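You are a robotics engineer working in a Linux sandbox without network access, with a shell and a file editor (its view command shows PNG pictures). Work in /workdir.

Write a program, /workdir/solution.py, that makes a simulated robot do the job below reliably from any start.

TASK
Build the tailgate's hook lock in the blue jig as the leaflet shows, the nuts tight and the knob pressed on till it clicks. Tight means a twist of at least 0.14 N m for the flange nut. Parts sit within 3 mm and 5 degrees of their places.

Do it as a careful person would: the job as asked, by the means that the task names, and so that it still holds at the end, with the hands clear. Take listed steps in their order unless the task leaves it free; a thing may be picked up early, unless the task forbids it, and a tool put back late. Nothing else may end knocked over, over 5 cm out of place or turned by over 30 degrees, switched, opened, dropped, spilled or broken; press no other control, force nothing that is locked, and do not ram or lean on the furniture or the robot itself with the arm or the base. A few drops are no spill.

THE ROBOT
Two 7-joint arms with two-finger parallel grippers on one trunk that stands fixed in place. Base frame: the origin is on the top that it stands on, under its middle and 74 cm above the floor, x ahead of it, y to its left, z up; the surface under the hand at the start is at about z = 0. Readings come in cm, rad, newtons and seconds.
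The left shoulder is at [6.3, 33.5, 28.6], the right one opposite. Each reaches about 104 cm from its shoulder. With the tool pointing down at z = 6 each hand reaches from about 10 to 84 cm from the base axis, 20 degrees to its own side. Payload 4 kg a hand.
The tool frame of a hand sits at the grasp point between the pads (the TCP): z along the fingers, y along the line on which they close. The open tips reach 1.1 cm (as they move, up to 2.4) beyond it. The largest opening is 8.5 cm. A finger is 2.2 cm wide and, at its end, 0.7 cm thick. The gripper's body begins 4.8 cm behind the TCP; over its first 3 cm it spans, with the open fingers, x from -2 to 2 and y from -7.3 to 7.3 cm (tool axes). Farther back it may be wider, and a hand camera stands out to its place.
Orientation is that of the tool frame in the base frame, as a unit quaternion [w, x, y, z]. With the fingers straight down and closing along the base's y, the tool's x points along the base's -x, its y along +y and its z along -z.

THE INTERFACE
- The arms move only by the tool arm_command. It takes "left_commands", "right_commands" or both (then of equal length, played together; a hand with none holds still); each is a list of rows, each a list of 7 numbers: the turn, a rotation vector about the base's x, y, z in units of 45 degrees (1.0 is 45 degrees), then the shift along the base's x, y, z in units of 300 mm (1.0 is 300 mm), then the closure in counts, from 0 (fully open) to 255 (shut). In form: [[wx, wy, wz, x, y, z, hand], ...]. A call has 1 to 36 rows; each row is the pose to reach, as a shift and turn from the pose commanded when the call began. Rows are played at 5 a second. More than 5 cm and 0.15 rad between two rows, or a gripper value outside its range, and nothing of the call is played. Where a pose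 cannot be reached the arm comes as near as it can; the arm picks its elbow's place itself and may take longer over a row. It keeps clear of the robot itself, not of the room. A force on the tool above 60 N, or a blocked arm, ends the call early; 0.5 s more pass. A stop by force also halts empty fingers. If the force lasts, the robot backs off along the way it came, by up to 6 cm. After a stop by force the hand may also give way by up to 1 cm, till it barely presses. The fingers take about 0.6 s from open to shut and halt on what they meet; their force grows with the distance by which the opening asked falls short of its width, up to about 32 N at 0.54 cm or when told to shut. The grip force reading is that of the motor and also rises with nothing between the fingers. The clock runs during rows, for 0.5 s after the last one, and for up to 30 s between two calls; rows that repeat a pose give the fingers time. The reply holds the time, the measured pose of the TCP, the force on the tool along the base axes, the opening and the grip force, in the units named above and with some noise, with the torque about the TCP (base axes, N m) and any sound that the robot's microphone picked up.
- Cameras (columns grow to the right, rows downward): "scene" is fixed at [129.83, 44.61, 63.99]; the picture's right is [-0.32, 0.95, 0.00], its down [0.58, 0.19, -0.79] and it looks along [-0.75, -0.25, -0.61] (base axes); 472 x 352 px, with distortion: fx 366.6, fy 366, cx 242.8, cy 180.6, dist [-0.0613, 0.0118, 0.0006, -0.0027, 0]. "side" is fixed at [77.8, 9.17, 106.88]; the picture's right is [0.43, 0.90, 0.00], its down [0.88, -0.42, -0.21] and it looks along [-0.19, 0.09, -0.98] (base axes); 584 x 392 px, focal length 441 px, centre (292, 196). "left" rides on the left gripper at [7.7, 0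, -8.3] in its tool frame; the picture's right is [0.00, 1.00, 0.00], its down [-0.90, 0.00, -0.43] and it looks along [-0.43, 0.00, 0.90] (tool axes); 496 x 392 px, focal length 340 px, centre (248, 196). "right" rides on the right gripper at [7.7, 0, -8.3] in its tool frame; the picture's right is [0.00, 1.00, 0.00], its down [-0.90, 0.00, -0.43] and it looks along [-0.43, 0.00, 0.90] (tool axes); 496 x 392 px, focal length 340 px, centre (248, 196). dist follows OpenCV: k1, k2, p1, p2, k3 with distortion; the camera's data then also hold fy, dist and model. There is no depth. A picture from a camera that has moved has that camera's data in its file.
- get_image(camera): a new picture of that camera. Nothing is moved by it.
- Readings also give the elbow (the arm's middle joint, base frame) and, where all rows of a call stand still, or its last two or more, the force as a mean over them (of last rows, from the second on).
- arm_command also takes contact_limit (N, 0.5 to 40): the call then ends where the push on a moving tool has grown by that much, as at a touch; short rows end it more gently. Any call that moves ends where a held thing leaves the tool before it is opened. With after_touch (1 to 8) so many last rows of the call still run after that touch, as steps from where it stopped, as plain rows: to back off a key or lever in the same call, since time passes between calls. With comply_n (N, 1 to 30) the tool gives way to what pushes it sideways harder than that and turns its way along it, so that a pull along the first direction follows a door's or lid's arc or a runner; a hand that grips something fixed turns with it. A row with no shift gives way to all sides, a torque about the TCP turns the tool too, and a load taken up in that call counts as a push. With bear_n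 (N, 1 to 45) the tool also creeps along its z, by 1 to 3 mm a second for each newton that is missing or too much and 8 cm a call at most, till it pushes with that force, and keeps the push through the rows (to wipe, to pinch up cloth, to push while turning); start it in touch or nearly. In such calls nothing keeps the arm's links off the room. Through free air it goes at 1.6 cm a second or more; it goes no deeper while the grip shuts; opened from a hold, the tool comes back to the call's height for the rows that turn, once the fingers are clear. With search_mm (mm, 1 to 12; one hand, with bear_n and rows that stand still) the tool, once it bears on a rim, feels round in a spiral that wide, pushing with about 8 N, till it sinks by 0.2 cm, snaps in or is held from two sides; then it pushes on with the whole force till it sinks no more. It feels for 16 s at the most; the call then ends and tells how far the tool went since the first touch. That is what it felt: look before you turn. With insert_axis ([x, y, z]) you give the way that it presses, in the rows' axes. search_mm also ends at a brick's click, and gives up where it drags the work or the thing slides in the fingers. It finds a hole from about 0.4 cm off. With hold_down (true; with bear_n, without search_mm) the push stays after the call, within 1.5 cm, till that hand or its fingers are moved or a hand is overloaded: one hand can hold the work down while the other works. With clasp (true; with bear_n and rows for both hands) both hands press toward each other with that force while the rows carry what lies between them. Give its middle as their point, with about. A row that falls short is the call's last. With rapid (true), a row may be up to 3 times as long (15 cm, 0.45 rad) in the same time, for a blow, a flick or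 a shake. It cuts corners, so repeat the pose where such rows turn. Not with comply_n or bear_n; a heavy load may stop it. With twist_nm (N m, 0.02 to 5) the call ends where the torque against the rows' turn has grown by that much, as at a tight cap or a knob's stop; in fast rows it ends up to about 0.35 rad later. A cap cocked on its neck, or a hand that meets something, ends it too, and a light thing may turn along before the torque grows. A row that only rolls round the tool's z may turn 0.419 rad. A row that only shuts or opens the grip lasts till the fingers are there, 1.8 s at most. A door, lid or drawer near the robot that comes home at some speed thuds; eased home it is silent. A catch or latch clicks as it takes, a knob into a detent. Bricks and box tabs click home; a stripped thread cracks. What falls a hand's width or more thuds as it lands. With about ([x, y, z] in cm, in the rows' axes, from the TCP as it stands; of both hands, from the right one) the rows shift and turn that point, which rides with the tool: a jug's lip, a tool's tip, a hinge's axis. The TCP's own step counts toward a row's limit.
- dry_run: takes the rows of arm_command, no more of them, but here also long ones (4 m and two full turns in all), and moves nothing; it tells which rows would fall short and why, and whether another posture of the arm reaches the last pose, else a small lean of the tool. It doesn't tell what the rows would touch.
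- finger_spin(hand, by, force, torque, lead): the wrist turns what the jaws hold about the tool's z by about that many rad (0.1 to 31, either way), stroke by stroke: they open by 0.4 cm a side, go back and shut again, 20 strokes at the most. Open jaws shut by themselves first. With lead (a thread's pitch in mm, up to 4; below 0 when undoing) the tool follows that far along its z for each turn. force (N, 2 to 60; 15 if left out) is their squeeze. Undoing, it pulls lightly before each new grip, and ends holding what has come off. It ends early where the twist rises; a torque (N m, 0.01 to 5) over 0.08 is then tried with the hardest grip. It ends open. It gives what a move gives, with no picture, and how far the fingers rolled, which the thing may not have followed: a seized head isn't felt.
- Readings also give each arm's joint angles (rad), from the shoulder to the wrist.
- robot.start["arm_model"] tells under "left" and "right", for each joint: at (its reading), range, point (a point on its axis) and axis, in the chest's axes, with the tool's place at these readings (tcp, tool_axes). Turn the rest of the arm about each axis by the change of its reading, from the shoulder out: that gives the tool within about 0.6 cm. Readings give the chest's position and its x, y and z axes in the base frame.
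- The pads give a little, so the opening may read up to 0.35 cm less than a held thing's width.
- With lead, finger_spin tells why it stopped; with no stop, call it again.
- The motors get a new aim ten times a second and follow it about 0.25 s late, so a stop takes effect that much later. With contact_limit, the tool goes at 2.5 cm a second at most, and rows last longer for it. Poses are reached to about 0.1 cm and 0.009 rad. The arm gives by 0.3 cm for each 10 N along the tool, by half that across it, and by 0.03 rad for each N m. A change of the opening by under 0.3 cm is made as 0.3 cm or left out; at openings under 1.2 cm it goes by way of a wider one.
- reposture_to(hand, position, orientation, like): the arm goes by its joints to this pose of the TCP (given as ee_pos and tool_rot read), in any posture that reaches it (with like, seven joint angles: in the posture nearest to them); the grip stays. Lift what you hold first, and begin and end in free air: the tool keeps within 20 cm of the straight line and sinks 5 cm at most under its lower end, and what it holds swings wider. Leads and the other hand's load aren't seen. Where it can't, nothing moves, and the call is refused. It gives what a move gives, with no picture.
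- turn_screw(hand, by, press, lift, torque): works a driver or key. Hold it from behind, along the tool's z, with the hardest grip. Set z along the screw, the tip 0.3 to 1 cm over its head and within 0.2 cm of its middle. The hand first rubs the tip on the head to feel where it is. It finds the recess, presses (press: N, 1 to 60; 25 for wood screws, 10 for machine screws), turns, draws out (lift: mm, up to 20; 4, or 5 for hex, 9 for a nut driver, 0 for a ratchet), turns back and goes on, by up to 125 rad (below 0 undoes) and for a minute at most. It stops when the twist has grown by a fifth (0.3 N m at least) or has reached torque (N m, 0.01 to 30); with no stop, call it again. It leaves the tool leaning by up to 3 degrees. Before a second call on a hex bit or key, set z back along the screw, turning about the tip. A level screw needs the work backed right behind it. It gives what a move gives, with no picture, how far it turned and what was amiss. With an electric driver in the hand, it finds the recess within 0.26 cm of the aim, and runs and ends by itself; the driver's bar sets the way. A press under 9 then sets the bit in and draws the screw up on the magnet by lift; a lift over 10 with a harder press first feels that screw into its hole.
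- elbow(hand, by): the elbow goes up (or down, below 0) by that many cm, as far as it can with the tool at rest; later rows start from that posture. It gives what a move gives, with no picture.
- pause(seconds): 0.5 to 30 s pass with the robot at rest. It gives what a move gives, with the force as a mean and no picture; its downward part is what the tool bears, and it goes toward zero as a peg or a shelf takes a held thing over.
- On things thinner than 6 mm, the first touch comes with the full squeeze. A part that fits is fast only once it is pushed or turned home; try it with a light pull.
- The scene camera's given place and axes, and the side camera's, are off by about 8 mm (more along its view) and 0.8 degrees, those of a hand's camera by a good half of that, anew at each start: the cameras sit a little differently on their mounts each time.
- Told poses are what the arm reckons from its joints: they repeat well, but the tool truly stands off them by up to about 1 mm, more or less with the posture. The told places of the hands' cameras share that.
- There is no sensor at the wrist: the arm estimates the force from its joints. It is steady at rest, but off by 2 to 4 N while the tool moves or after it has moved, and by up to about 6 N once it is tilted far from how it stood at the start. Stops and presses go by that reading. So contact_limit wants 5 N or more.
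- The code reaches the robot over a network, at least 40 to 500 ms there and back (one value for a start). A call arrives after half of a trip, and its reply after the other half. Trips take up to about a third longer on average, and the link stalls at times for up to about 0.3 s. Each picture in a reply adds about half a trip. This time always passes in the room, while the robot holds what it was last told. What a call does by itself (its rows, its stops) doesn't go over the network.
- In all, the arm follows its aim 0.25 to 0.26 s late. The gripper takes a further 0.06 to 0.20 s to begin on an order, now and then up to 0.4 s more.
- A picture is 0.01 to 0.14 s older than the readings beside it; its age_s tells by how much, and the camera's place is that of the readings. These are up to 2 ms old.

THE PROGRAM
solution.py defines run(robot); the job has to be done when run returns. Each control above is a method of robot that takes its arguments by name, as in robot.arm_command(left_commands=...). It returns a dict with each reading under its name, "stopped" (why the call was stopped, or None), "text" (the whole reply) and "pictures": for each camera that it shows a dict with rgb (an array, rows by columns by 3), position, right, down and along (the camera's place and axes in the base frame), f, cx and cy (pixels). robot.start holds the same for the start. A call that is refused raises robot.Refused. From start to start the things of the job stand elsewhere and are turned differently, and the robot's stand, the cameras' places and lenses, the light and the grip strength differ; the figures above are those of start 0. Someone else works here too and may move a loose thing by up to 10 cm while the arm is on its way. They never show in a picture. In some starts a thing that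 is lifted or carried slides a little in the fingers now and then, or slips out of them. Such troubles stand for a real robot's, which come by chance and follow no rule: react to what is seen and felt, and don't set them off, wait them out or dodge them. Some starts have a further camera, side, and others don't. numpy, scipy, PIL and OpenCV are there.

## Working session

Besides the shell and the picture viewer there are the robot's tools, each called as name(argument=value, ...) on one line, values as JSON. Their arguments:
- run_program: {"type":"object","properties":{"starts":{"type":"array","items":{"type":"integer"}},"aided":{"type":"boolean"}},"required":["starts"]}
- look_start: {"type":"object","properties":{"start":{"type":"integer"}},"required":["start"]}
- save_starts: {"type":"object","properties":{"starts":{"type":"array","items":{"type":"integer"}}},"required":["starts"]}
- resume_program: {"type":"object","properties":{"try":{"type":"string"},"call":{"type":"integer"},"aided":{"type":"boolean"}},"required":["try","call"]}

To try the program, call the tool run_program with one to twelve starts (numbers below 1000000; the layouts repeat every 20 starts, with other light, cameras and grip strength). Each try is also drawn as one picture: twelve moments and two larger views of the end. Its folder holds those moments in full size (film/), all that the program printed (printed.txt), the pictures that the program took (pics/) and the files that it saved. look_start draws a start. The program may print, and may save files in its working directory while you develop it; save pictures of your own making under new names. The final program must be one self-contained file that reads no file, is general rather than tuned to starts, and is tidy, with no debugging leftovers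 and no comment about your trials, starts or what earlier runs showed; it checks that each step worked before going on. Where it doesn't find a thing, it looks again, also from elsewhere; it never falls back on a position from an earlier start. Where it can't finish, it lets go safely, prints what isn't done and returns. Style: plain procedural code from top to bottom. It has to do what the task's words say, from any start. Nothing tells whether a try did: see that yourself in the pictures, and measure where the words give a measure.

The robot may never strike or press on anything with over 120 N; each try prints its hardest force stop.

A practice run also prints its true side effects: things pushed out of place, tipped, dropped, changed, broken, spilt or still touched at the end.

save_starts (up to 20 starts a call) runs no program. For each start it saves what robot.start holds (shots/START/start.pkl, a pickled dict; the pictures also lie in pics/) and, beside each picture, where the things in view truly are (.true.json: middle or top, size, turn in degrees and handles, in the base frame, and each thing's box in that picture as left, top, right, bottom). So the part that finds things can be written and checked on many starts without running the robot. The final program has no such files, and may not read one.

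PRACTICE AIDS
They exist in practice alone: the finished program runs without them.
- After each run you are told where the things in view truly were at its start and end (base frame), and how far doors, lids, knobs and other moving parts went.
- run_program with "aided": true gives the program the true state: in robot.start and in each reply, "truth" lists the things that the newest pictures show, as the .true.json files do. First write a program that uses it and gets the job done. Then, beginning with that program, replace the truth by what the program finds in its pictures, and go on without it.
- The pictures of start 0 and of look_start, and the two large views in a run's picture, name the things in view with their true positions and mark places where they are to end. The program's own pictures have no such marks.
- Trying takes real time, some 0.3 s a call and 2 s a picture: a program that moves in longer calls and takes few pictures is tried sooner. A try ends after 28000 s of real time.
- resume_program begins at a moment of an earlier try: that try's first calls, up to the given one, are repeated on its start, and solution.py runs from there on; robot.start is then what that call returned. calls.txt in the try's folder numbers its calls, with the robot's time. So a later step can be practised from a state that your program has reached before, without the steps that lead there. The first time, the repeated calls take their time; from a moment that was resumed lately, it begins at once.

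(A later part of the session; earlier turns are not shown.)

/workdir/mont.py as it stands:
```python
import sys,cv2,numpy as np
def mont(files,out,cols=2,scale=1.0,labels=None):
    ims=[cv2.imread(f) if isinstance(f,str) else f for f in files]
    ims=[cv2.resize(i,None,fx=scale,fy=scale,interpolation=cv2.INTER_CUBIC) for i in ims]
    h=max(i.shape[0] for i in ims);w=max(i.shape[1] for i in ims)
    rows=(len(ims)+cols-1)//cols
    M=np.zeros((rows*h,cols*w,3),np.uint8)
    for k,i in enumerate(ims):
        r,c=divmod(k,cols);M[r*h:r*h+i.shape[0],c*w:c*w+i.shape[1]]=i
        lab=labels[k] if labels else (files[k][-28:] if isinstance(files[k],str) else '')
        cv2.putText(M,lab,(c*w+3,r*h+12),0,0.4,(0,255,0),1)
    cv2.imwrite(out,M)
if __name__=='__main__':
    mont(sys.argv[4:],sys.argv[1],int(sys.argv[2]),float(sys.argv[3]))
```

View /workdir/v/a.png

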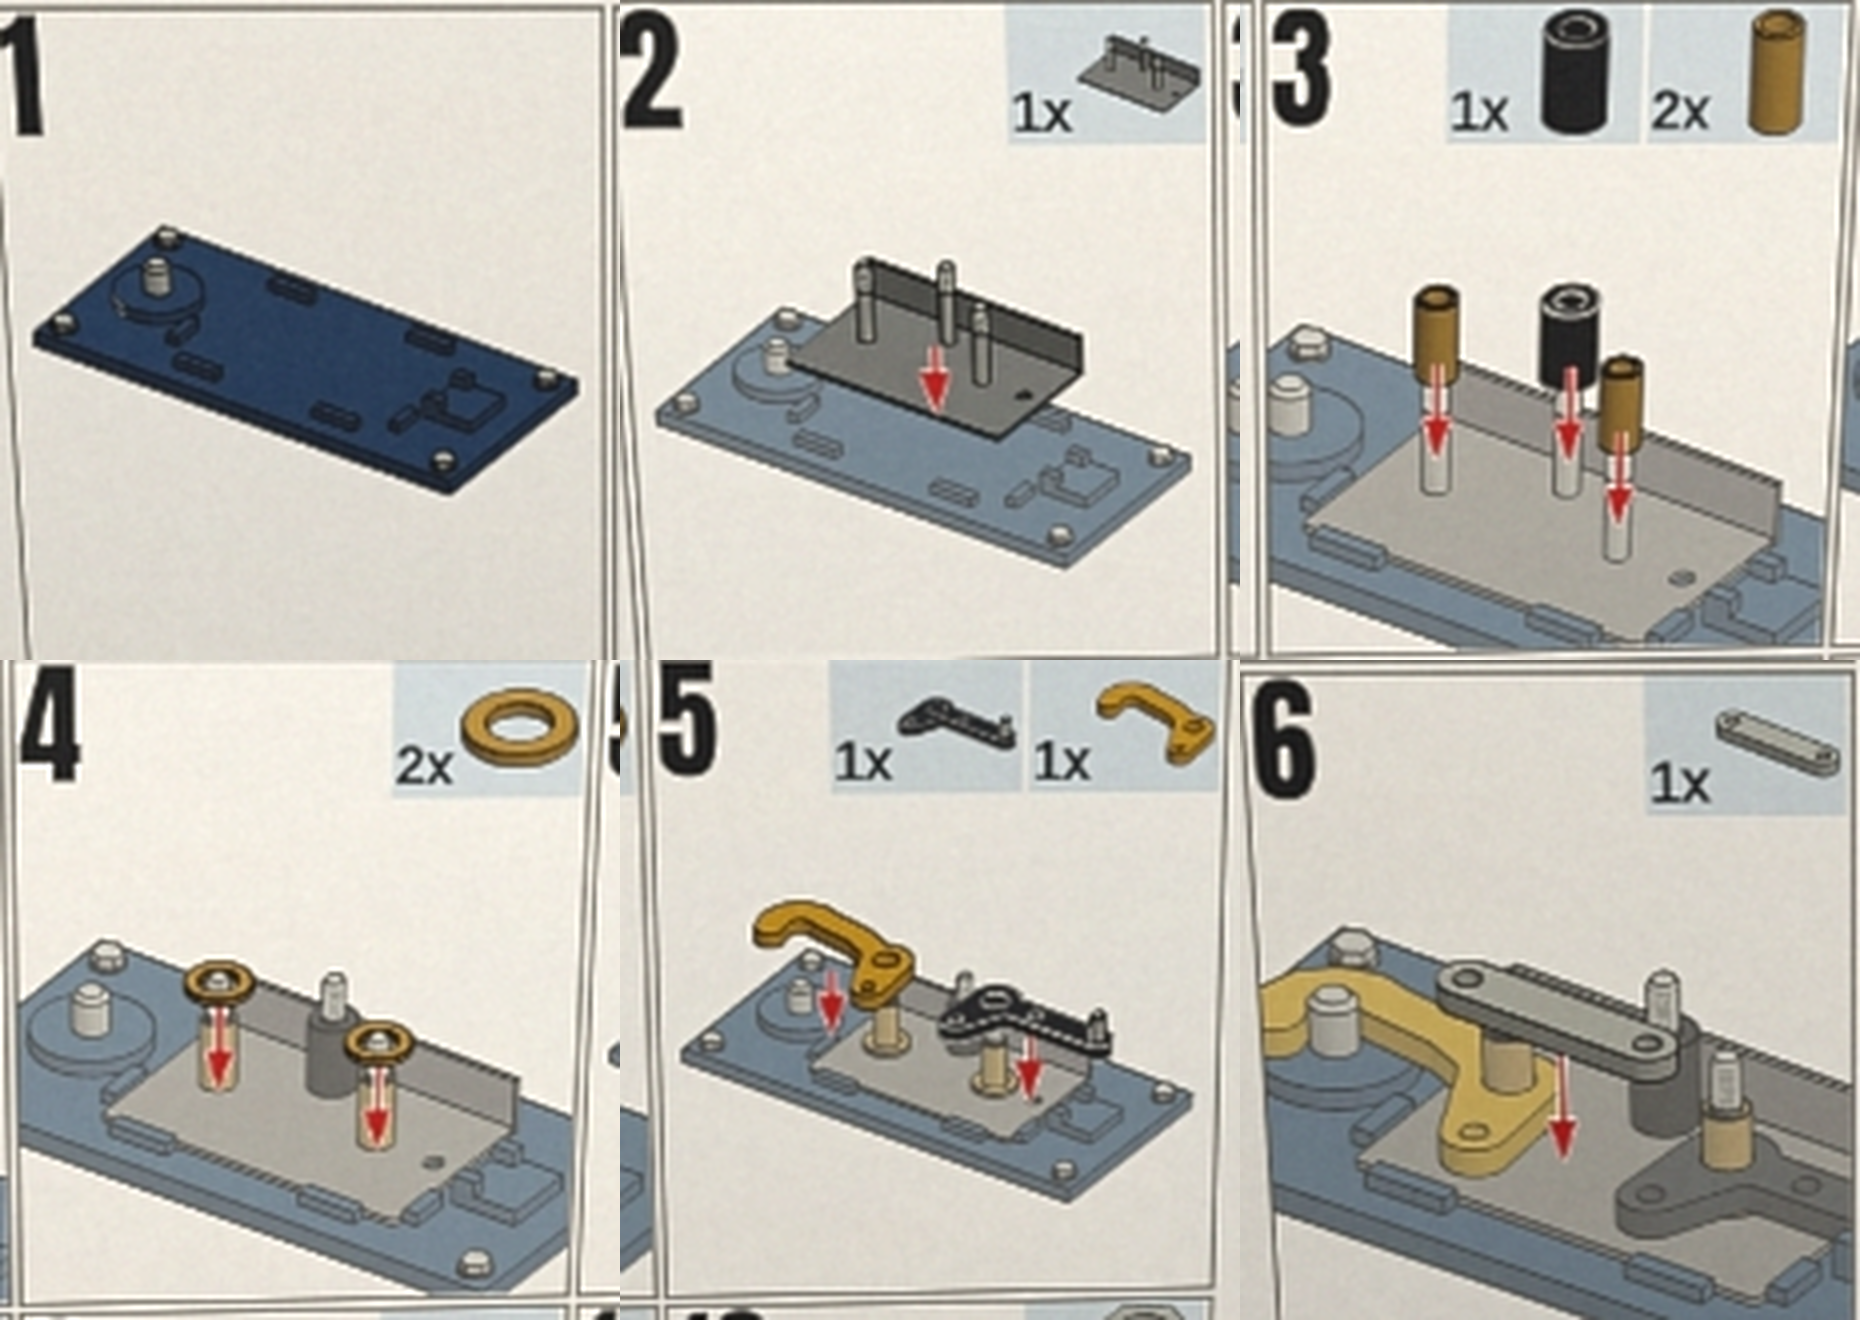

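View /workdir/v/b.png

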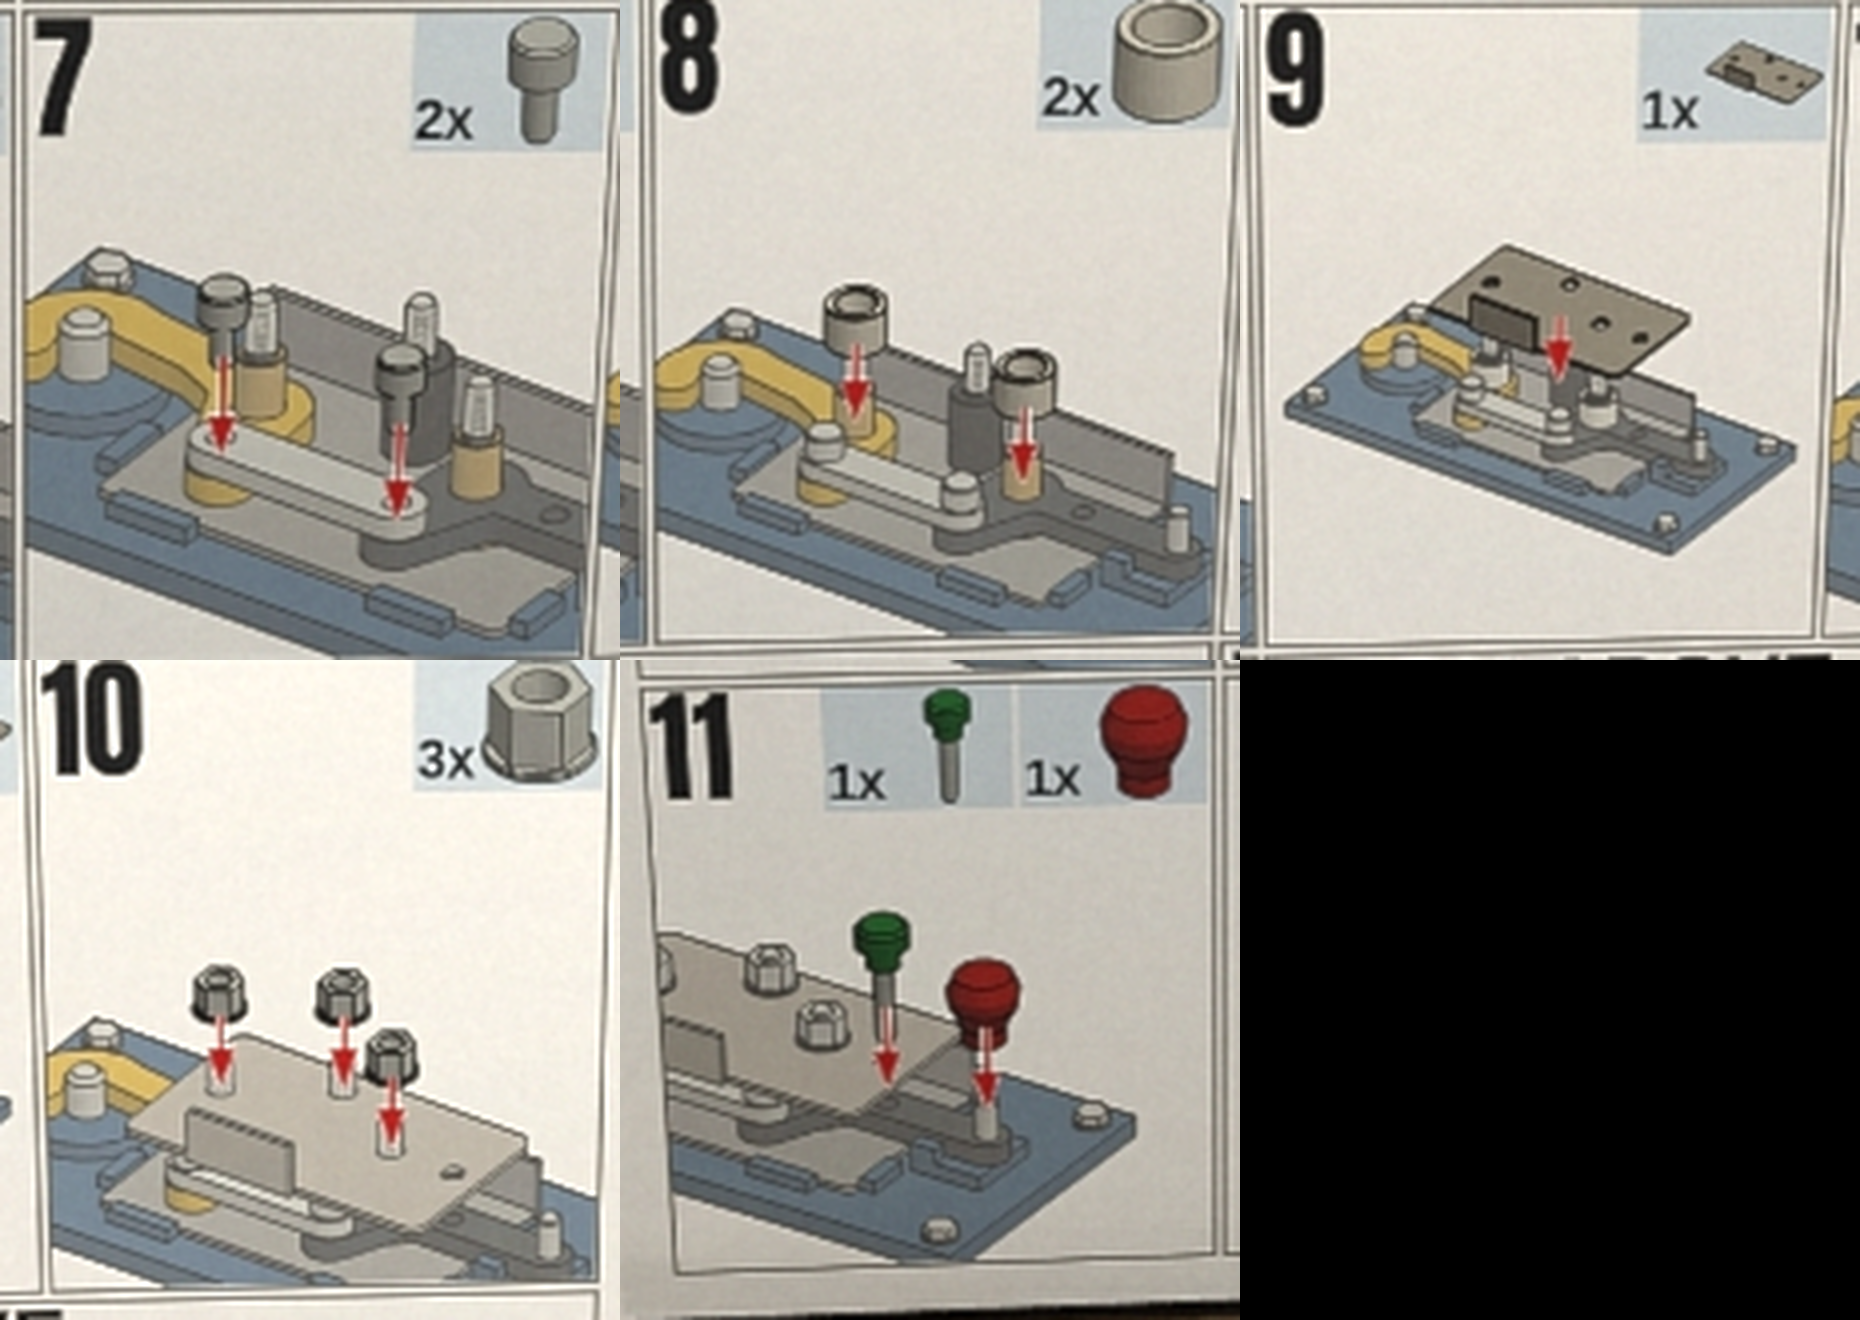

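View /workdir/v/c.png

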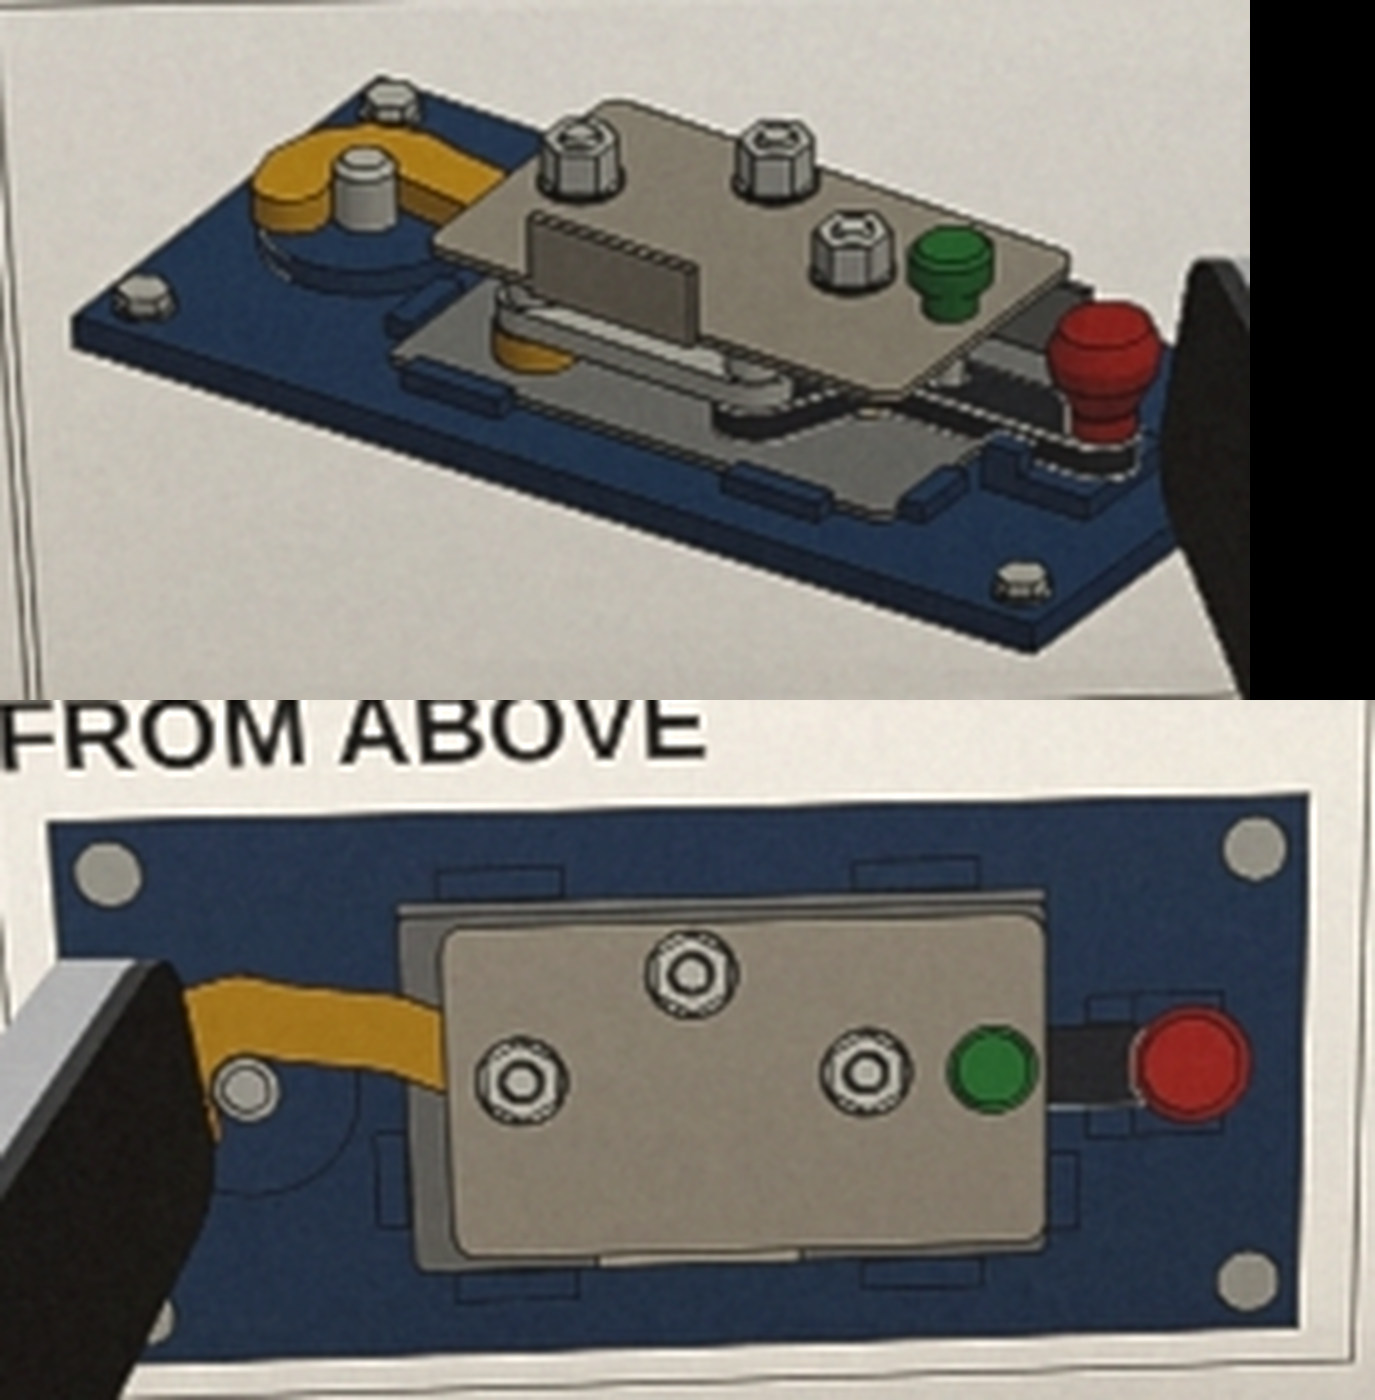

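```bash
cd /workdir; cat > lib0.py <<'E'
import numpy as np, pickle, time
from scipy.spatial.transform import Rotation as Rot
def quat(R):
    q=Rot.from_matrix(R).as_quat(); return [float(q[3]),float(q[0]),float(q[1]),float(q[2])]
def rmat(q): return Rot.from_quat([q[1],q[2],q[3],q[0]]).as_matrix()
def rv(v): return Rot.from_rotvec(v).as_matrix()
def lg(R): return Rot.from_matrix(R).as_rotvec()
def toolR(yaw,tilt=0.):
    # yaw: azimuth of the look direction (-x tool); tilt>0: fingers point forward along the look direction
    return rv([0,0,yaw])@rv([0,-tilt,0])@np.diag([-1.,1,-1])
CAM=np.array([7.7,0,-8.3]); ALONG=np.array([-.4305,0,.9026])
class A: pass
def fk(m,q):
    R=np.eye(3);t=np.zeros(3);P=[];X=[]
    for i in range(7):
        p=np.array(m['point'][i]);a=np.array(m['axis'][i]);a=a/np.linalg.norm(a)
        P.append(R@p+t);X.append(R@a)
        Ri=rv(a*(q[i]-m['at'][i]));t=t+R@(p-Ri@p);R=R@Ri
    c=np.array([0,0,28.57])
    return R@np.array(m['tcp'])+t+c,R@np.array(m['tool_axes']).T,np.array(P)+c,np.array(X)
def ik(m,p,R,q0,fix3=True):
    q=np.array(q0,float)
    if fix3:q[2]=0
    for it in range(100):
        pp,RR,P,X=fk(m,q);e=np.r_[(p-pp)/30,lg(R@RR.T)]
        if np.linalg.norm(e)<1e-4:return q
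        J=np.r_[np.cross(X,pp-P).T/30,X.T]
        if fix3:J[:,2]=0
        d=J.T@np.linalg.solve(J@J.T+1e-3*np.eye(6),e);q+=d*min(1,.3/np.abs(d).max())
    return None
def note(r):
    A.r=r;return r
def pose(h=None):
    h=h or A.h;return np.array(A.r[h+'_ee_pos']),rmat(A.r[h+'_tool_rot'])
def joints(h=None): return np.array(A.r[(h or A.h)+'_joint angles'])
def move(p,R=None,g=None,h=None,step=4.,hold=0,**kw):
    h=h or A.h;p0,R0=pose(h)
    if g is not None:A.g=g
    d=np.array(p,float)-p0;w=lg(R@R0.T) if R is not None else np.zeros(3)
    n=int(max(1,np.ceil(np.linalg.norm(d)/step),np.ceil(np.linalg.norm(w)/.14)))
    rows=[[*map(float,w*i/n/(np.pi/4)),*map(float,d*i/n/30),A.g] for i in range(1,n+1)]
    rows+=[rows[-1]]*hold
    r=note(A.robot.arm_command(**{h+'_commands':rows},**kw))
    if r['stopped']:print('STOP',r['stopped'])
    return r
def repost(p,R,h=None):
    h=h or A.h;m=A.model[h];p=np.array(p,float)
    w=p-31*R[:,2];b=np.array(m['point'][0]);az=np.arctan2(w[1]-b[1],w[0]-b[0])
    q=ik(m,p,R,[az*m['axis'][0][2],.8,0,1.4,0,.9,0])
    if q is None:print('no ik',p);return False
    q=(q+np.pi)%(2*np.pi)-np.pi
    try:r=note(A.robot.reposture_to(hand=h,position=list(map(float,p)),orientation=quat(R),like=list(map(float,np.clip(q,-3.05,3.05)))))
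    except A.robot.Refused as e:print('refused',p,q.round(2),e);return False
    if r['stopped']:print('STOP',r['stopped'])
    return True
def snap(tag=''):
    r=note(A.robot.get_image(camera=A.h));pic=dict(r['pictures'][A.h]);pic['tag']=tag
    pic['r']={k:v for k,v in r.items() if k!='pictures'};pic['hand']=A.h
    A.pics.append(pic);return pic
def begin(robot,h):
    A.robot=robot;A.r=robot.start;A.h=h;A.g=0;A.pics=[];A.model=robot.start.get('arm_model') or pickle.load(open('/workdir/shots/0/start.pkl','rb'))['arm_model']
def save(): pickle.dump(A.pics,open('pics.pkl','wb'))
def viewpose(tgt,yaw,tilt,dist):
    R=toolR(yaw,tilt);return np.array(tgt)-R@ALONG*dist-R@CAM,R
E
cat > e.py <<'E'
def run(robot):
    begin(robot,'left');t0=time.time()
    move(pose('right')[0]*[1,1,0]+[0,0,42],h='right')
    move([50,-27,42],h='right');print(joints('right'),A.r['right_elbow'])
    J=np.array([49.5,15.5,1.])
    repost([49.5,15.5,24],toolR(0));print(joints(),A.r['t'],time.time()-t0)
    for yaw,tilt,dist in [(0,0,30),(-45,0,30),(-90,0,30),(-130,0,30),(-90,-25,30),(-45,0,22),(0,-25,26),(45,0,30),(90,0,30),(135,0,30),(90,-25,22),(90,0,22),(0,20,26),(0,0,20)]:
        p,R=viewpose(J,np.radians(yaw),np.radians(tilt),dist)
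        move(p,R);a=pose();note(robot.pause(seconds=.5));b=pose();snap('jig');c=pose()
        print(yaw,tilt,(a[0]-p).round(2),(b[0]-p).round(2),(c[0]-p).round(2),lg(c[1]@R.T).round(3),joints(),A.r['t'],round(time.time()-t0,1))
    for tgt,yaw,tilt,dist in [((58,15.5,2),0,0,17),((40,15.5,2),0,0,17),((41.4,24.6,2),0,0,17),((48,31.5,2),0,0,17),((56.5,26,1),0,0,17),((55.3,4.6,2),-30,0,17),((70,22.5,0),0,0,17),((84,30.6,0),0,15,20),((88.6,16.7,0),0,20,20),((82.4,-2.2,2),-25,20,22)]:
        p,R=viewpose(tgt,np.radians(yaw),np.radians(tilt),dist)
        move(p,R,hold=2);snap('part');print(tgt,(pose()[0]-p).round(2),joints(),A.r['t'])
    print(A.r['text'])
    save()
E
cat lib0.py e.py > solution.py
```

```text
(no output)
```

run_program(starts=[0])

```text
start 0: the program crashed; ended at 24 s after 6 calls; force stops 0; side effects: none; picture: runs/003_start0/film.png
truly, at the start (base frame, cm): back plate middle [82.4, -2.2, 2.8], turned 140.0 degrees; lock hook middle [88.6, 16.7, 0.5], turned -33.0 degrees; lock lever middle [84.0, 30.6, 1.4], turned 149.0 degrees; link bar middle [70.0, 22.5, 0.4], turned 111.0 degrees; pivot bush middle [36.1, 32.9, 1.7], turned 175.0 degrees; thrust washer middle [51.0, 31.5, 1.4], turned 180.0 degrees; spacer collar middle [39.8, 36.2, 0.9], turned -83.0 degrees; link pin middle [27.5, 33.0, 3.9], turned 180.0 degrees; pivot bush middle [41.4, 24.6, 1.7], turned 140.0 degrees; thrust washer middle [45.0, 31.5, 1.4], turned 180.0 degrees; spacer collar middle [8.2, 11.0, 0.9], turned 162.0 degrees; link pin middle [22.0, 33.0, 3.9], turned -180.0 degrees; rubber buffer middle [55.3, 4.6, 1.7], turned -59.0 degrees; cover plate middle [23.6, 16.3, 1.2], turned -176.0 degrees; safety pin middle [12.4, 20.2,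 0.8], turned 0.0 degrees; flange nut middle [56.5, 26.0, 0.7], turned -85.0 degrees
truly, at the end (base frame, cm): back plate middle [82.4, -2.2, 2.8], turned 140.0 degrees; lock hook middle [88.6, 16.7, 0.5], turned -33.0 degrees; lock lever middle [84.0, 30.6, 1.4], turned 149.0 degrees; link bar middle [70.0, 22.5, 0.4], turned 111.0 degrees; pivot bush middle [36.1, 32.9, 1.7], turned 175.0 degrees; thrust washer middle [51.0, 31.5, 1.4], turned 180.0 degrees; spacer collar middle [39.8, 36.2, 0.9], turned -83.0 degrees; link pin middle [27.5, 33.0, 3.9], turned 180.0 degrees; pivot bush middle [41.4, 24.6, 1.7], turned 140.0 degrees; thrust washer middle [45.0, 31.5, 1.4], turned 180.0 degrees; spacer collar middle [8.2, 11.0, 0.9], turned 162.0 degrees; link pin middle [22.0, 33.0, 3.9], turned -180.0 degrees; rubber buffer middle [55.3, 4.6, 1.7], turned -59.0 degrees; cover plate middle [23.6, 16.3, 1.2], turned -176.0 degrees; safety pin middle [12.4, 20.2, 0.8], turned 0.0 degrees; flange nut middle [56.5, 26.0, 0.7], turned -85.0 degrees
[ 0.192  0.321  0.096  1.108 -0.031  1.714  3.035] [19.2, -31.0, 68.51]
[ 0.349  0.436 -0.044  1.518  0.021  1.185  2.74 ] 20.4 8.190555810928345
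Traceback (most recent call last):
  File "solution.py", line 73, in run
    move(p,R);a=pose();note(robot.pause(seconds=.5));b=pose();snap('jig');c=pose()
                                                                            ~~~~^^
  File "solution.py", line 34, in pose
    h=h or A.h;return np.array(A.r[h+'_ee_pos']),rmat(A.r[h+'_tool_rot'])
                               ~~~^^^^^^^^^^^^^
KeyError: 'left_ee_pos'
```

```bash
cd /workdir; ls runs; head -16 runs/003_start0/printed.txt
```

```text
002_start0
003_start0
[ 0.192  0.321  0.096  1.108 -0.031  1.714  3.035] [19.2, -31.0, 68.51]
[ 0.349  0.436 -0.044  1.518  0.021  1.185  2.74 ] 20.4 8.190555810928345
Traceback (most recent call last):
  File "solution.py", line 73, in run
    move(p,R);a=pose();note(robot.pause(seconds=.5));b=pose();snap('jig');c=pose()
                                                                            ~~~~^^
  File "solution.py", line 34, in pose
    h=h or A.h;return np.array(A.r[h+'_ee_pos']),rmat(A.r[h+'_tool_rot'])
                               ~~~^^^^^^^^^^^^^
KeyError: 'left_ee_pos'
```

```bash
cd /workdir; sed -i "s/    r=note(A.robot.get_image(camera=A.h));pic=dict/    r=A.robot.get_image(camera=A.h);pic=dict/; s/pic\['r'\]={k:v for k,v in r.items() if k!='pictures'}/pic['r']={k:v for k,v in A.r.items() if k!='pictures'};A.ir=r/" lib0.py
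cat > e.py <<'E'
def run(robot):
    begin(robot,'left');t0=time.time()
    move(pose('right')[0]*[1,1,0]+[0,0,42],h='right')
    move([46,-25,42],h='right');print(joints('right'),A.r['right_elbow'])
    J=np.array([49.5,15.5,1.])
    repost([49.5,15.5,24],toolR(0));print(joints(),A.r['t'],time.time()-t0)
    for yaw,tilt,dist in [(0,0,30),(0,-25,26),(0,20,26),(45,0,30),(90,0,30),(90,-25,22),(90,0,22),(135,0,30),(180,0,30),(180,-25,22),(225,0,24),(270,0,26),(270,-25,30),(180,0,20)]:
        p,R=viewpose(J,np.radians(yaw),np.radians(tilt),dist)
        move(p,R);a=pose();note(robot.pause(seconds=.5));b=pose();snap('jig')
        print(yaw,tilt,(a[0]-p).round(2),(b[0]-p).round(2),lg(b[1]@R.T).round(3),joints(),A.r['t'],round(time.time()-t0,1))
    for tgt,yaw,tilt,dist in [((58,15.5,2),180,0,17),((40,15.5,2),180,0,17),((41.4,24.6,2),180,0,17),((48,31.5,2),180,0,17),((56.5,26,1),180,0,17),((55.3,4.6,2),200,0,17),((70,22.5,0),180,-20,17),((70,22.5,0),90,0,17),((70,22.5,0),20,0,17),((84,30.6,0),20,10,20),((88.6,16.7,0),10,20,20),((82.4,-2.2,2),-5,20,22)]:
        p,R=viewpose(tgt,np.radians(yaw),np.radians(tilt),dist)
        move(p,R,hold=2);snap('part');print(tgt,(pose()[0]-p).round(2),joints(),A.r['t'])
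    print(A.ir['text'],A.ir.keys(),time.time()-t0)
    save()
E
cat lib0.py e.py > solution.py
```

```text
(no output)
```

run_program(starts=[0])

```text
start 0: the program ran to its end; ended at 107 s after 69 calls; force stops 0; side effects: none; picture: runs/004_start0/film.png
truly, at the start (base frame, cm): back plate middle [82.4, -2.2, 2.8], turned 140.0 degrees; lock hook middle [88.6, 16.7, 0.5], turned -33.0 degrees; lock lever middle [84.0, 30.6, 1.4], turned 149.0 degrees; link bar middle [70.0, 22.5, 0.4], turned 111.0 degrees; pivot bush middle [36.1, 32.9, 1.7], turned 175.0 degrees; thrust washer middle [51.0, 31.5, 1.4], turned 180.0 degrees; spacer collar middle [39.8, 36.2, 0.9], turned -83.0 degrees; link pin middle [27.5, 33.0, 3.9], turned 180.0 degrees; pivot bush middle [41.4, 24.6, 1.7], turned 140.0 degrees; thrust washer middle [45.0, 31.5, 1.4], turned 180.0 degrees; spacer collar middle [8.2, 11.0, 0.9], turned 162.0 degrees; link pin middle [22.0, 33.0, 3.9], turned -180.0 degrees; rubber buffer middle [55.3, 4.6, 1.7], turned -59.0 degrees; cover plate middle [23.6, 16.3, 1.2], turned -176.0 degrees; safety pin middle [12.4, 20.2, 0.8], turned 0.0 degrees; flange nut middle [56.5, 26.0, 0.7], turned -85.0 degrees
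truly, at the end (base frame, cm): back plate middle [82.4, -2.2, 2.8], turned 140.0 degrees; lock hook middle [88.6, 16.7, 0.5], turned -33.0 degrees; lock lever middle [84.0, 30.6, 1.4], turned 149.0 degrees; link bar middle [70.0, 22.5, 0.4], turned 111.0 degrees; pivot bush middle [36.1, 32.9, 1.7], turned 175.0 degrees; thrust washer middle [51.0, 31.5, 1.4], turned 180.0 degrees; spacer collar middle [39.8, 36.2, 0.9], turned -83.0 degrees; link pin middle [27.5, 33.0, 3.9], turned 180.0 degrees; pivot bush middle [41.4, 24.6, 1.7], turned 140.0 degrees; thrust washer middle [45.0, 31.5, 1.4], turned 180.0 degrees; spacer collar middle [8.2, 11.0, 0.9], turned 162.0 degrees; link pin middle [22.0, 33.0, 3.9], turned -180.0 degrees; rubber buffer middle [55.3, 4.6, 1.7], turned -59.0 degrees; cover plate middle [23.6, 16.3, 1.2], turned -176.0 degrees; safety pin middle [12.4, 20.2, 0.8], turned 0.0 degrees; flange nut middle [56.5, 26.0, 0.7], turned -85.0 degrees
 1.669 -0.098  1.042  1.962] 35.0 16.5
90 0 [ 0.04 -0.05 -0.05] [ 0.04 -0.04 -0.01] [0.001 0.001 0.003] [ 0.726  0.541  0.389  1.524 -0.218  1.124  1.278] 38.8 18.6
90 -25 [-0.02  0.01 -0.02] [-0.02 -0.01  0.06] [-0.003 -0.003 -0.001] [-0.059  0.578 -0.119  1.85  -0.548  0.775  1.941] 42.4 20.6
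90 0 [ 0.03  0.03 -0.04] [ 0.02  0.04 -0.06] [-0.001  0.004  0.   ] [ 0.524  0.592  0.171  1.676 -0.127  0.888  1.271] 46.0 22.5
135 0 [ 0.   -0.06  0.03] [ 0.   -0.04  0.01] [ 0.002  0.004 -0.002] [ 0.66   0.599  0.403  1.422 -0.241  1.171  0.562] 49.8 24.7
180 0 [-0.    0.06 -0.07] [-0.    0.   -0.01] [-0.004  0.002 -0.002] [ 0.695  0.628  0.607  1.431 -0.372  1.199 -0.04 ] 53.6 26.7
180 -25 [-0.02  0.04  0.01] [-0.    0.01 -0.01] [0.007 0.001 0.006] [ 1.225  0.513  0.881  2.231 -0.833  0.244  0.286] 57.1 28.7
225 0 [-0.05  0.01 -0.03] [-0.05  0.02 -0.02] [ 0.004 -0.005  0.   ] [ 0.984  0.803  1.131  1.669 -0.773  1.185 -0.445] 61.1 30.9
270 0 [0.07 0.01 0.06] [ 0.06 -0.04  0.03] [-0.007 -0.001  0.003] [ 1.061  0.85   1.351  1.724 -0.869  1.307 -1.091] 65.1 32.9
270 -25 [-0.07  0.03  0.02] [-0.06  0.04  0.01] [ 0.003 -0.003 -0.001] [ 1.272  1.065  1.461  1.351 -0.614  1.555 -1.52 ] 68.8 34.9
180 0 [ 0.08 -0.04  0.04] [ 0.07 -0.01  0.02] [-0.002  0.002  0.   ] [ 0.89   0.745  0.843  1.707 -0.651  0.995  0.194] 73.8 37.5
(58, 15.5, 2) [-0.03 -0.01 -0.08] [ 0.764  0.888  0.815  1.463 -0.688  1.093  0.188] 75.9
(40, 15.5, 2) [-0.03  0.03  0.04] [ 1.082  0.611  0.862  2.059 -0.67   0.775  0.197] 78.5
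(41.4, 24.6, 2) [ 0.03 -0.01 -0.  ] [ 0.85   0.579  0.866  2.119 -0.667  0.738  0.454] 80.9
(48, 31.5, 2) [ 0.   -0.04 -0.01] [ 0.593  0.667  0.831  1.937 -0.661  0.836  0.599] 83.1
(56.5, 26, 1) [-0.04  0.06 -0.03] [ 0.606  0.831  0.806  1.632 -0.698  0.986  0.44 ] 85.4
(55.3, 4.6, 2) [ 0.01 -0.06  0.02] [ 0.976  0.956  0.901  1.368 -0.763  1.182 -0.347] 88.3
(70, 22.5, 0) [-0.    0.11  0.04] [ 0.618  0.885  0.719  1.606 -0.909  0.602  0.51 ] 91.2
(70, 22.5, 0) [ 0.01 -0.04 -0.  ] [ 0.319  1.042  0.421  0.965 -0.391  1.203  1.618] 95.3
(70, 22.5, 0) [ 0.07 -0.04 -0.03] [ 0.216  1.035  0.154  0.934 -0.143  1.18   2.712] 98.8
(84, 30.6, 0) [-0.08 -0.02  0.05] [ 0.113  1.21   0.211  0.475 -0.133  1.306  2.758] 101.3
(88.6, 16.7, 0) [ 0.04 -0.01 -0.03] [ 0.312  1.227  0.211  0.503 -0.058  1.103  2.721] 103.8
(82.4, -2.2, 2) [ 0.02  0.04 -0.  ] [ 0.564  1.122  0.195  0.628 -0.035  1.07   2.728] 106.5
taken dict_keys(['stopped', 'text', 'taken', 'pictures']) 56.900213956832886
```

```bash
cd /workdir; head -5 runs/004_start0/printed.txt; python3 mont.py v/a.png 4 1 $(ls runs/004_start0/pics/*left.png | tail -n 12)
```

```text
[ 0.269  0.227  0.099  1.239 -0.023  1.677  2.969] [15.3, -31.01, 69.59]
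[ 0.342  0.438 -0.056  1.517  0.024  1.187  2.737] 20.8 8.068394184112549
0 0 [-0.07 -0.04  0.05] [-0.01  0.    0.02] [ 0.002 -0.006 -0.004] [ 0.372  0.38  -0.079  1.761  0.038  0.998  2.679] 23.4 10.0
0 -25 [0.01 0.02 0.02] [-0.02  0.01 -0.03] [ 0.002  0.007 -0.002] [ 0.255  0.901 -0.065  1.016 -0.077  1.651  2.848] 26.9 12.0
0 20 [-0.02  0.05  0.01] [0.02 0.04 0.02] [-0.004 -0.003 -0.001] [0.789 0.286 0.215 2.251 0.401 0.337 2.187] 31.0 14.3
```

View /workdir/v/a.png

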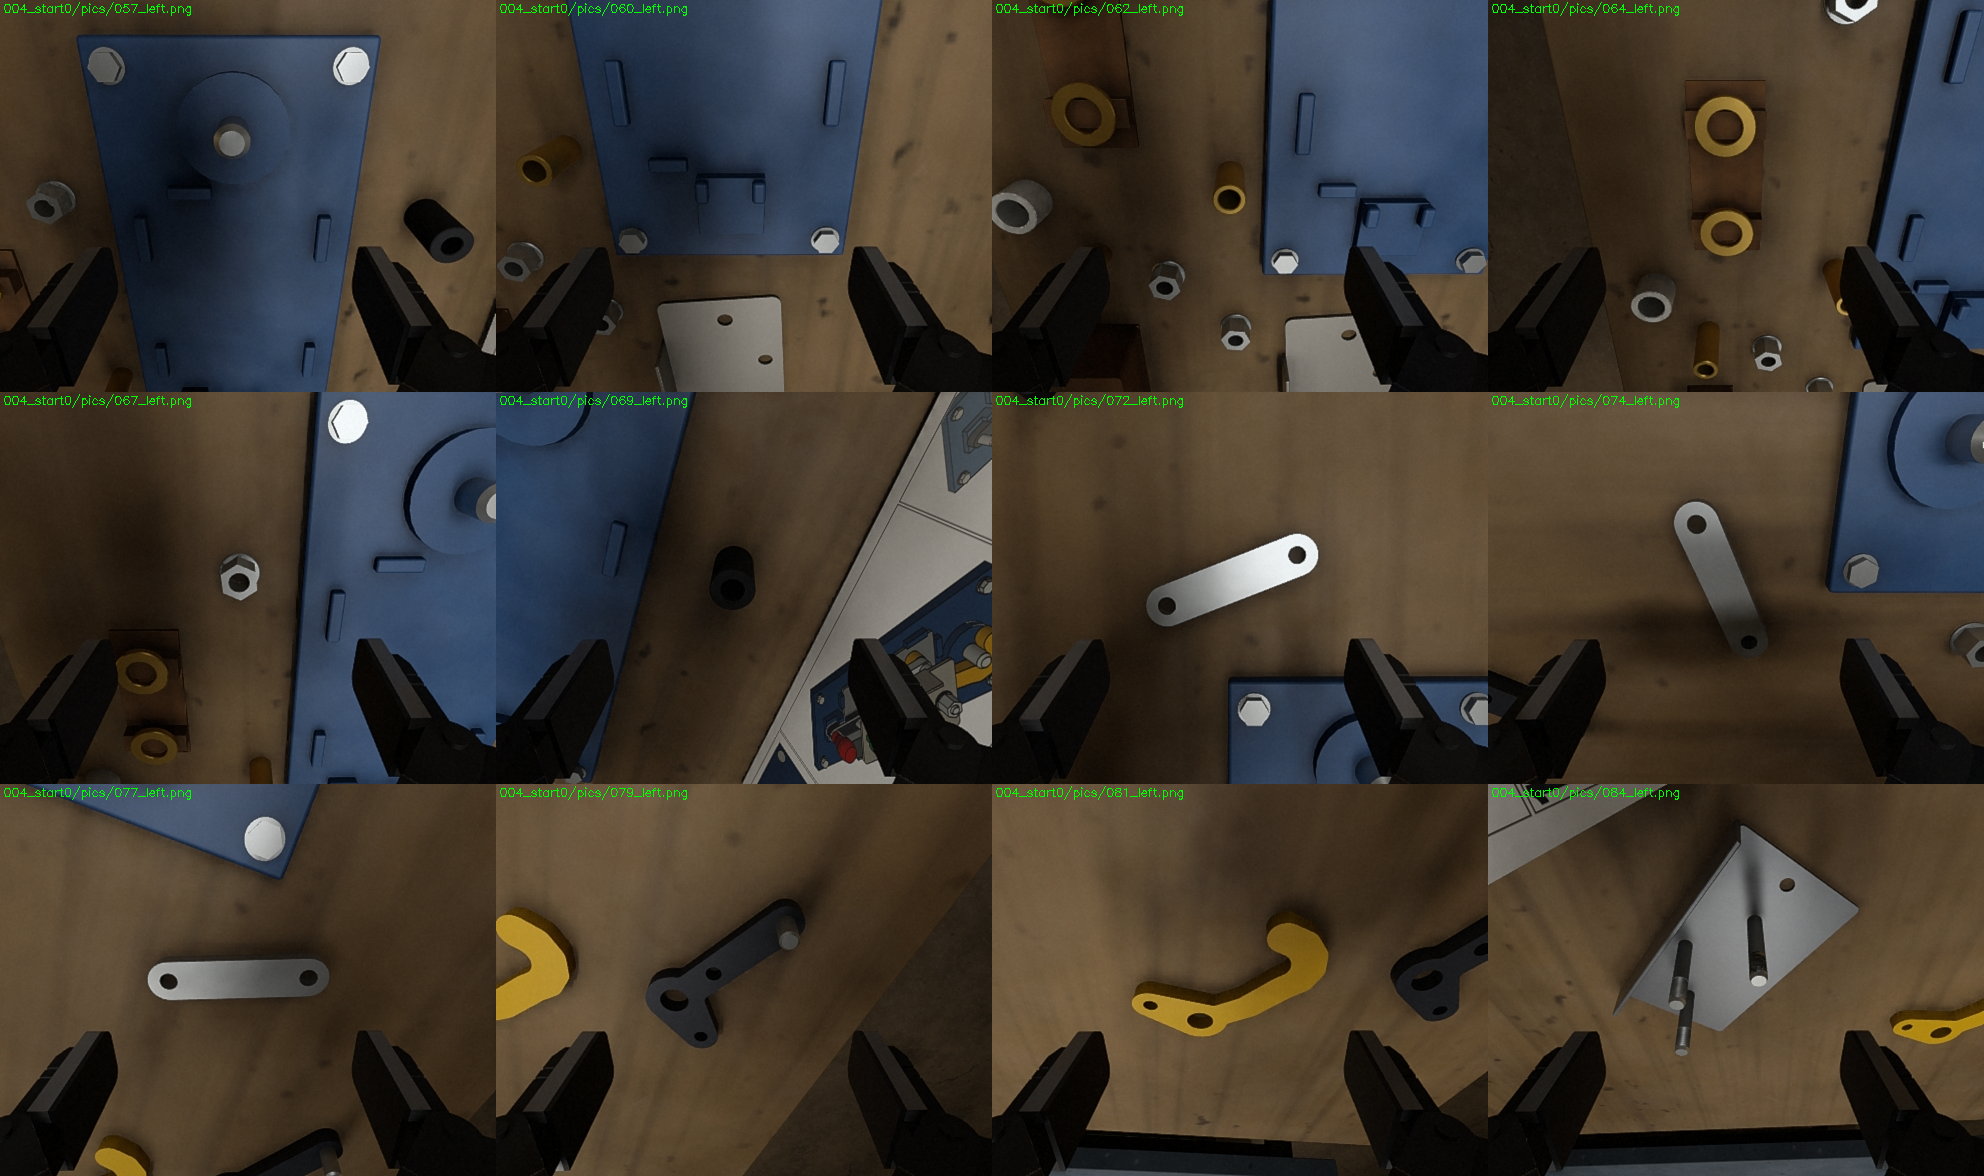

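```bash
cd /workdir; cat > e.py <<'E'
def run(robot):
    tr=robot.start['truth'];t0=time.time()
    fam=np.mean([t['centre'][1] for t in tr])>0
    h,o=('left','right') if fam else ('right','left');s=1 if fam else -1
    begin(robot,h);base=np.array([6,33*s])
    move(pose(o)[0]*[1,1,0]+[0,0,42],h=o)
    move([46,-25*s,42],h=o)
    move(pose()[0]*[1,1,0]+[0,0,36])
    def view(tgt,rel,tilt,dist,tag):
        az=np.arctan2(tgt[1]-base[1],tgt[0]-base[0])
        p,R=viewpose(tgt,az+np.pi+np.radians(rel),np.radians(tilt),dist)
        d=np.linalg.norm(p-31*R[:,2]-[*base,28.6])
        if d>72.5 or d<27:return
        if not A.pics or np.linalg.norm(lg(R@pose()[1].T))>2.6 or tag!=A.pics[-1]['tag']:
            move(pose()[0]*[1,1,0]+[0,0,max(pose()[0][2],20)])
            if not repost(p*[1,1,0]+[0,0,max(p[2],20)],R):return
        move(p,R,hold=2);snap(tag);A.pics[-1]['truth']=tr
    J=np.array([50,15.5*s,1.])
    for rel,tilt,dist in [(-135,0,30),(-70,0,28),(0,0,30),(0,-25,28),(70,0,28),(135,0,30)]: view(J,rel,tilt,dist,'jig')
    for t in tr:
        if t['name'] in('back plate','cover plate','lock hook','lock lever','safety pin','link pin'):
            c=np.array(t['centre']);d=np.linalg.norm(c[:2]-base)
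            if 24<d<72 and c[0]>14 and c[1]*s>-3:
                for rel,tilt,dist in [(-100,0,20),(0,-25,20),(0,5,20),(100,0,20)]: view(c,rel,tilt,dist,t['name'])
    print(len(A.pics),time.time()-t0)
    save()
E
cat lib0.py e.py > solution.py; python3 mont.py v/a.png 4 1 $(ls runs/004_start0/pics/*left.png | head -n 13| tail -n 12)
```

```text
(no output)
```

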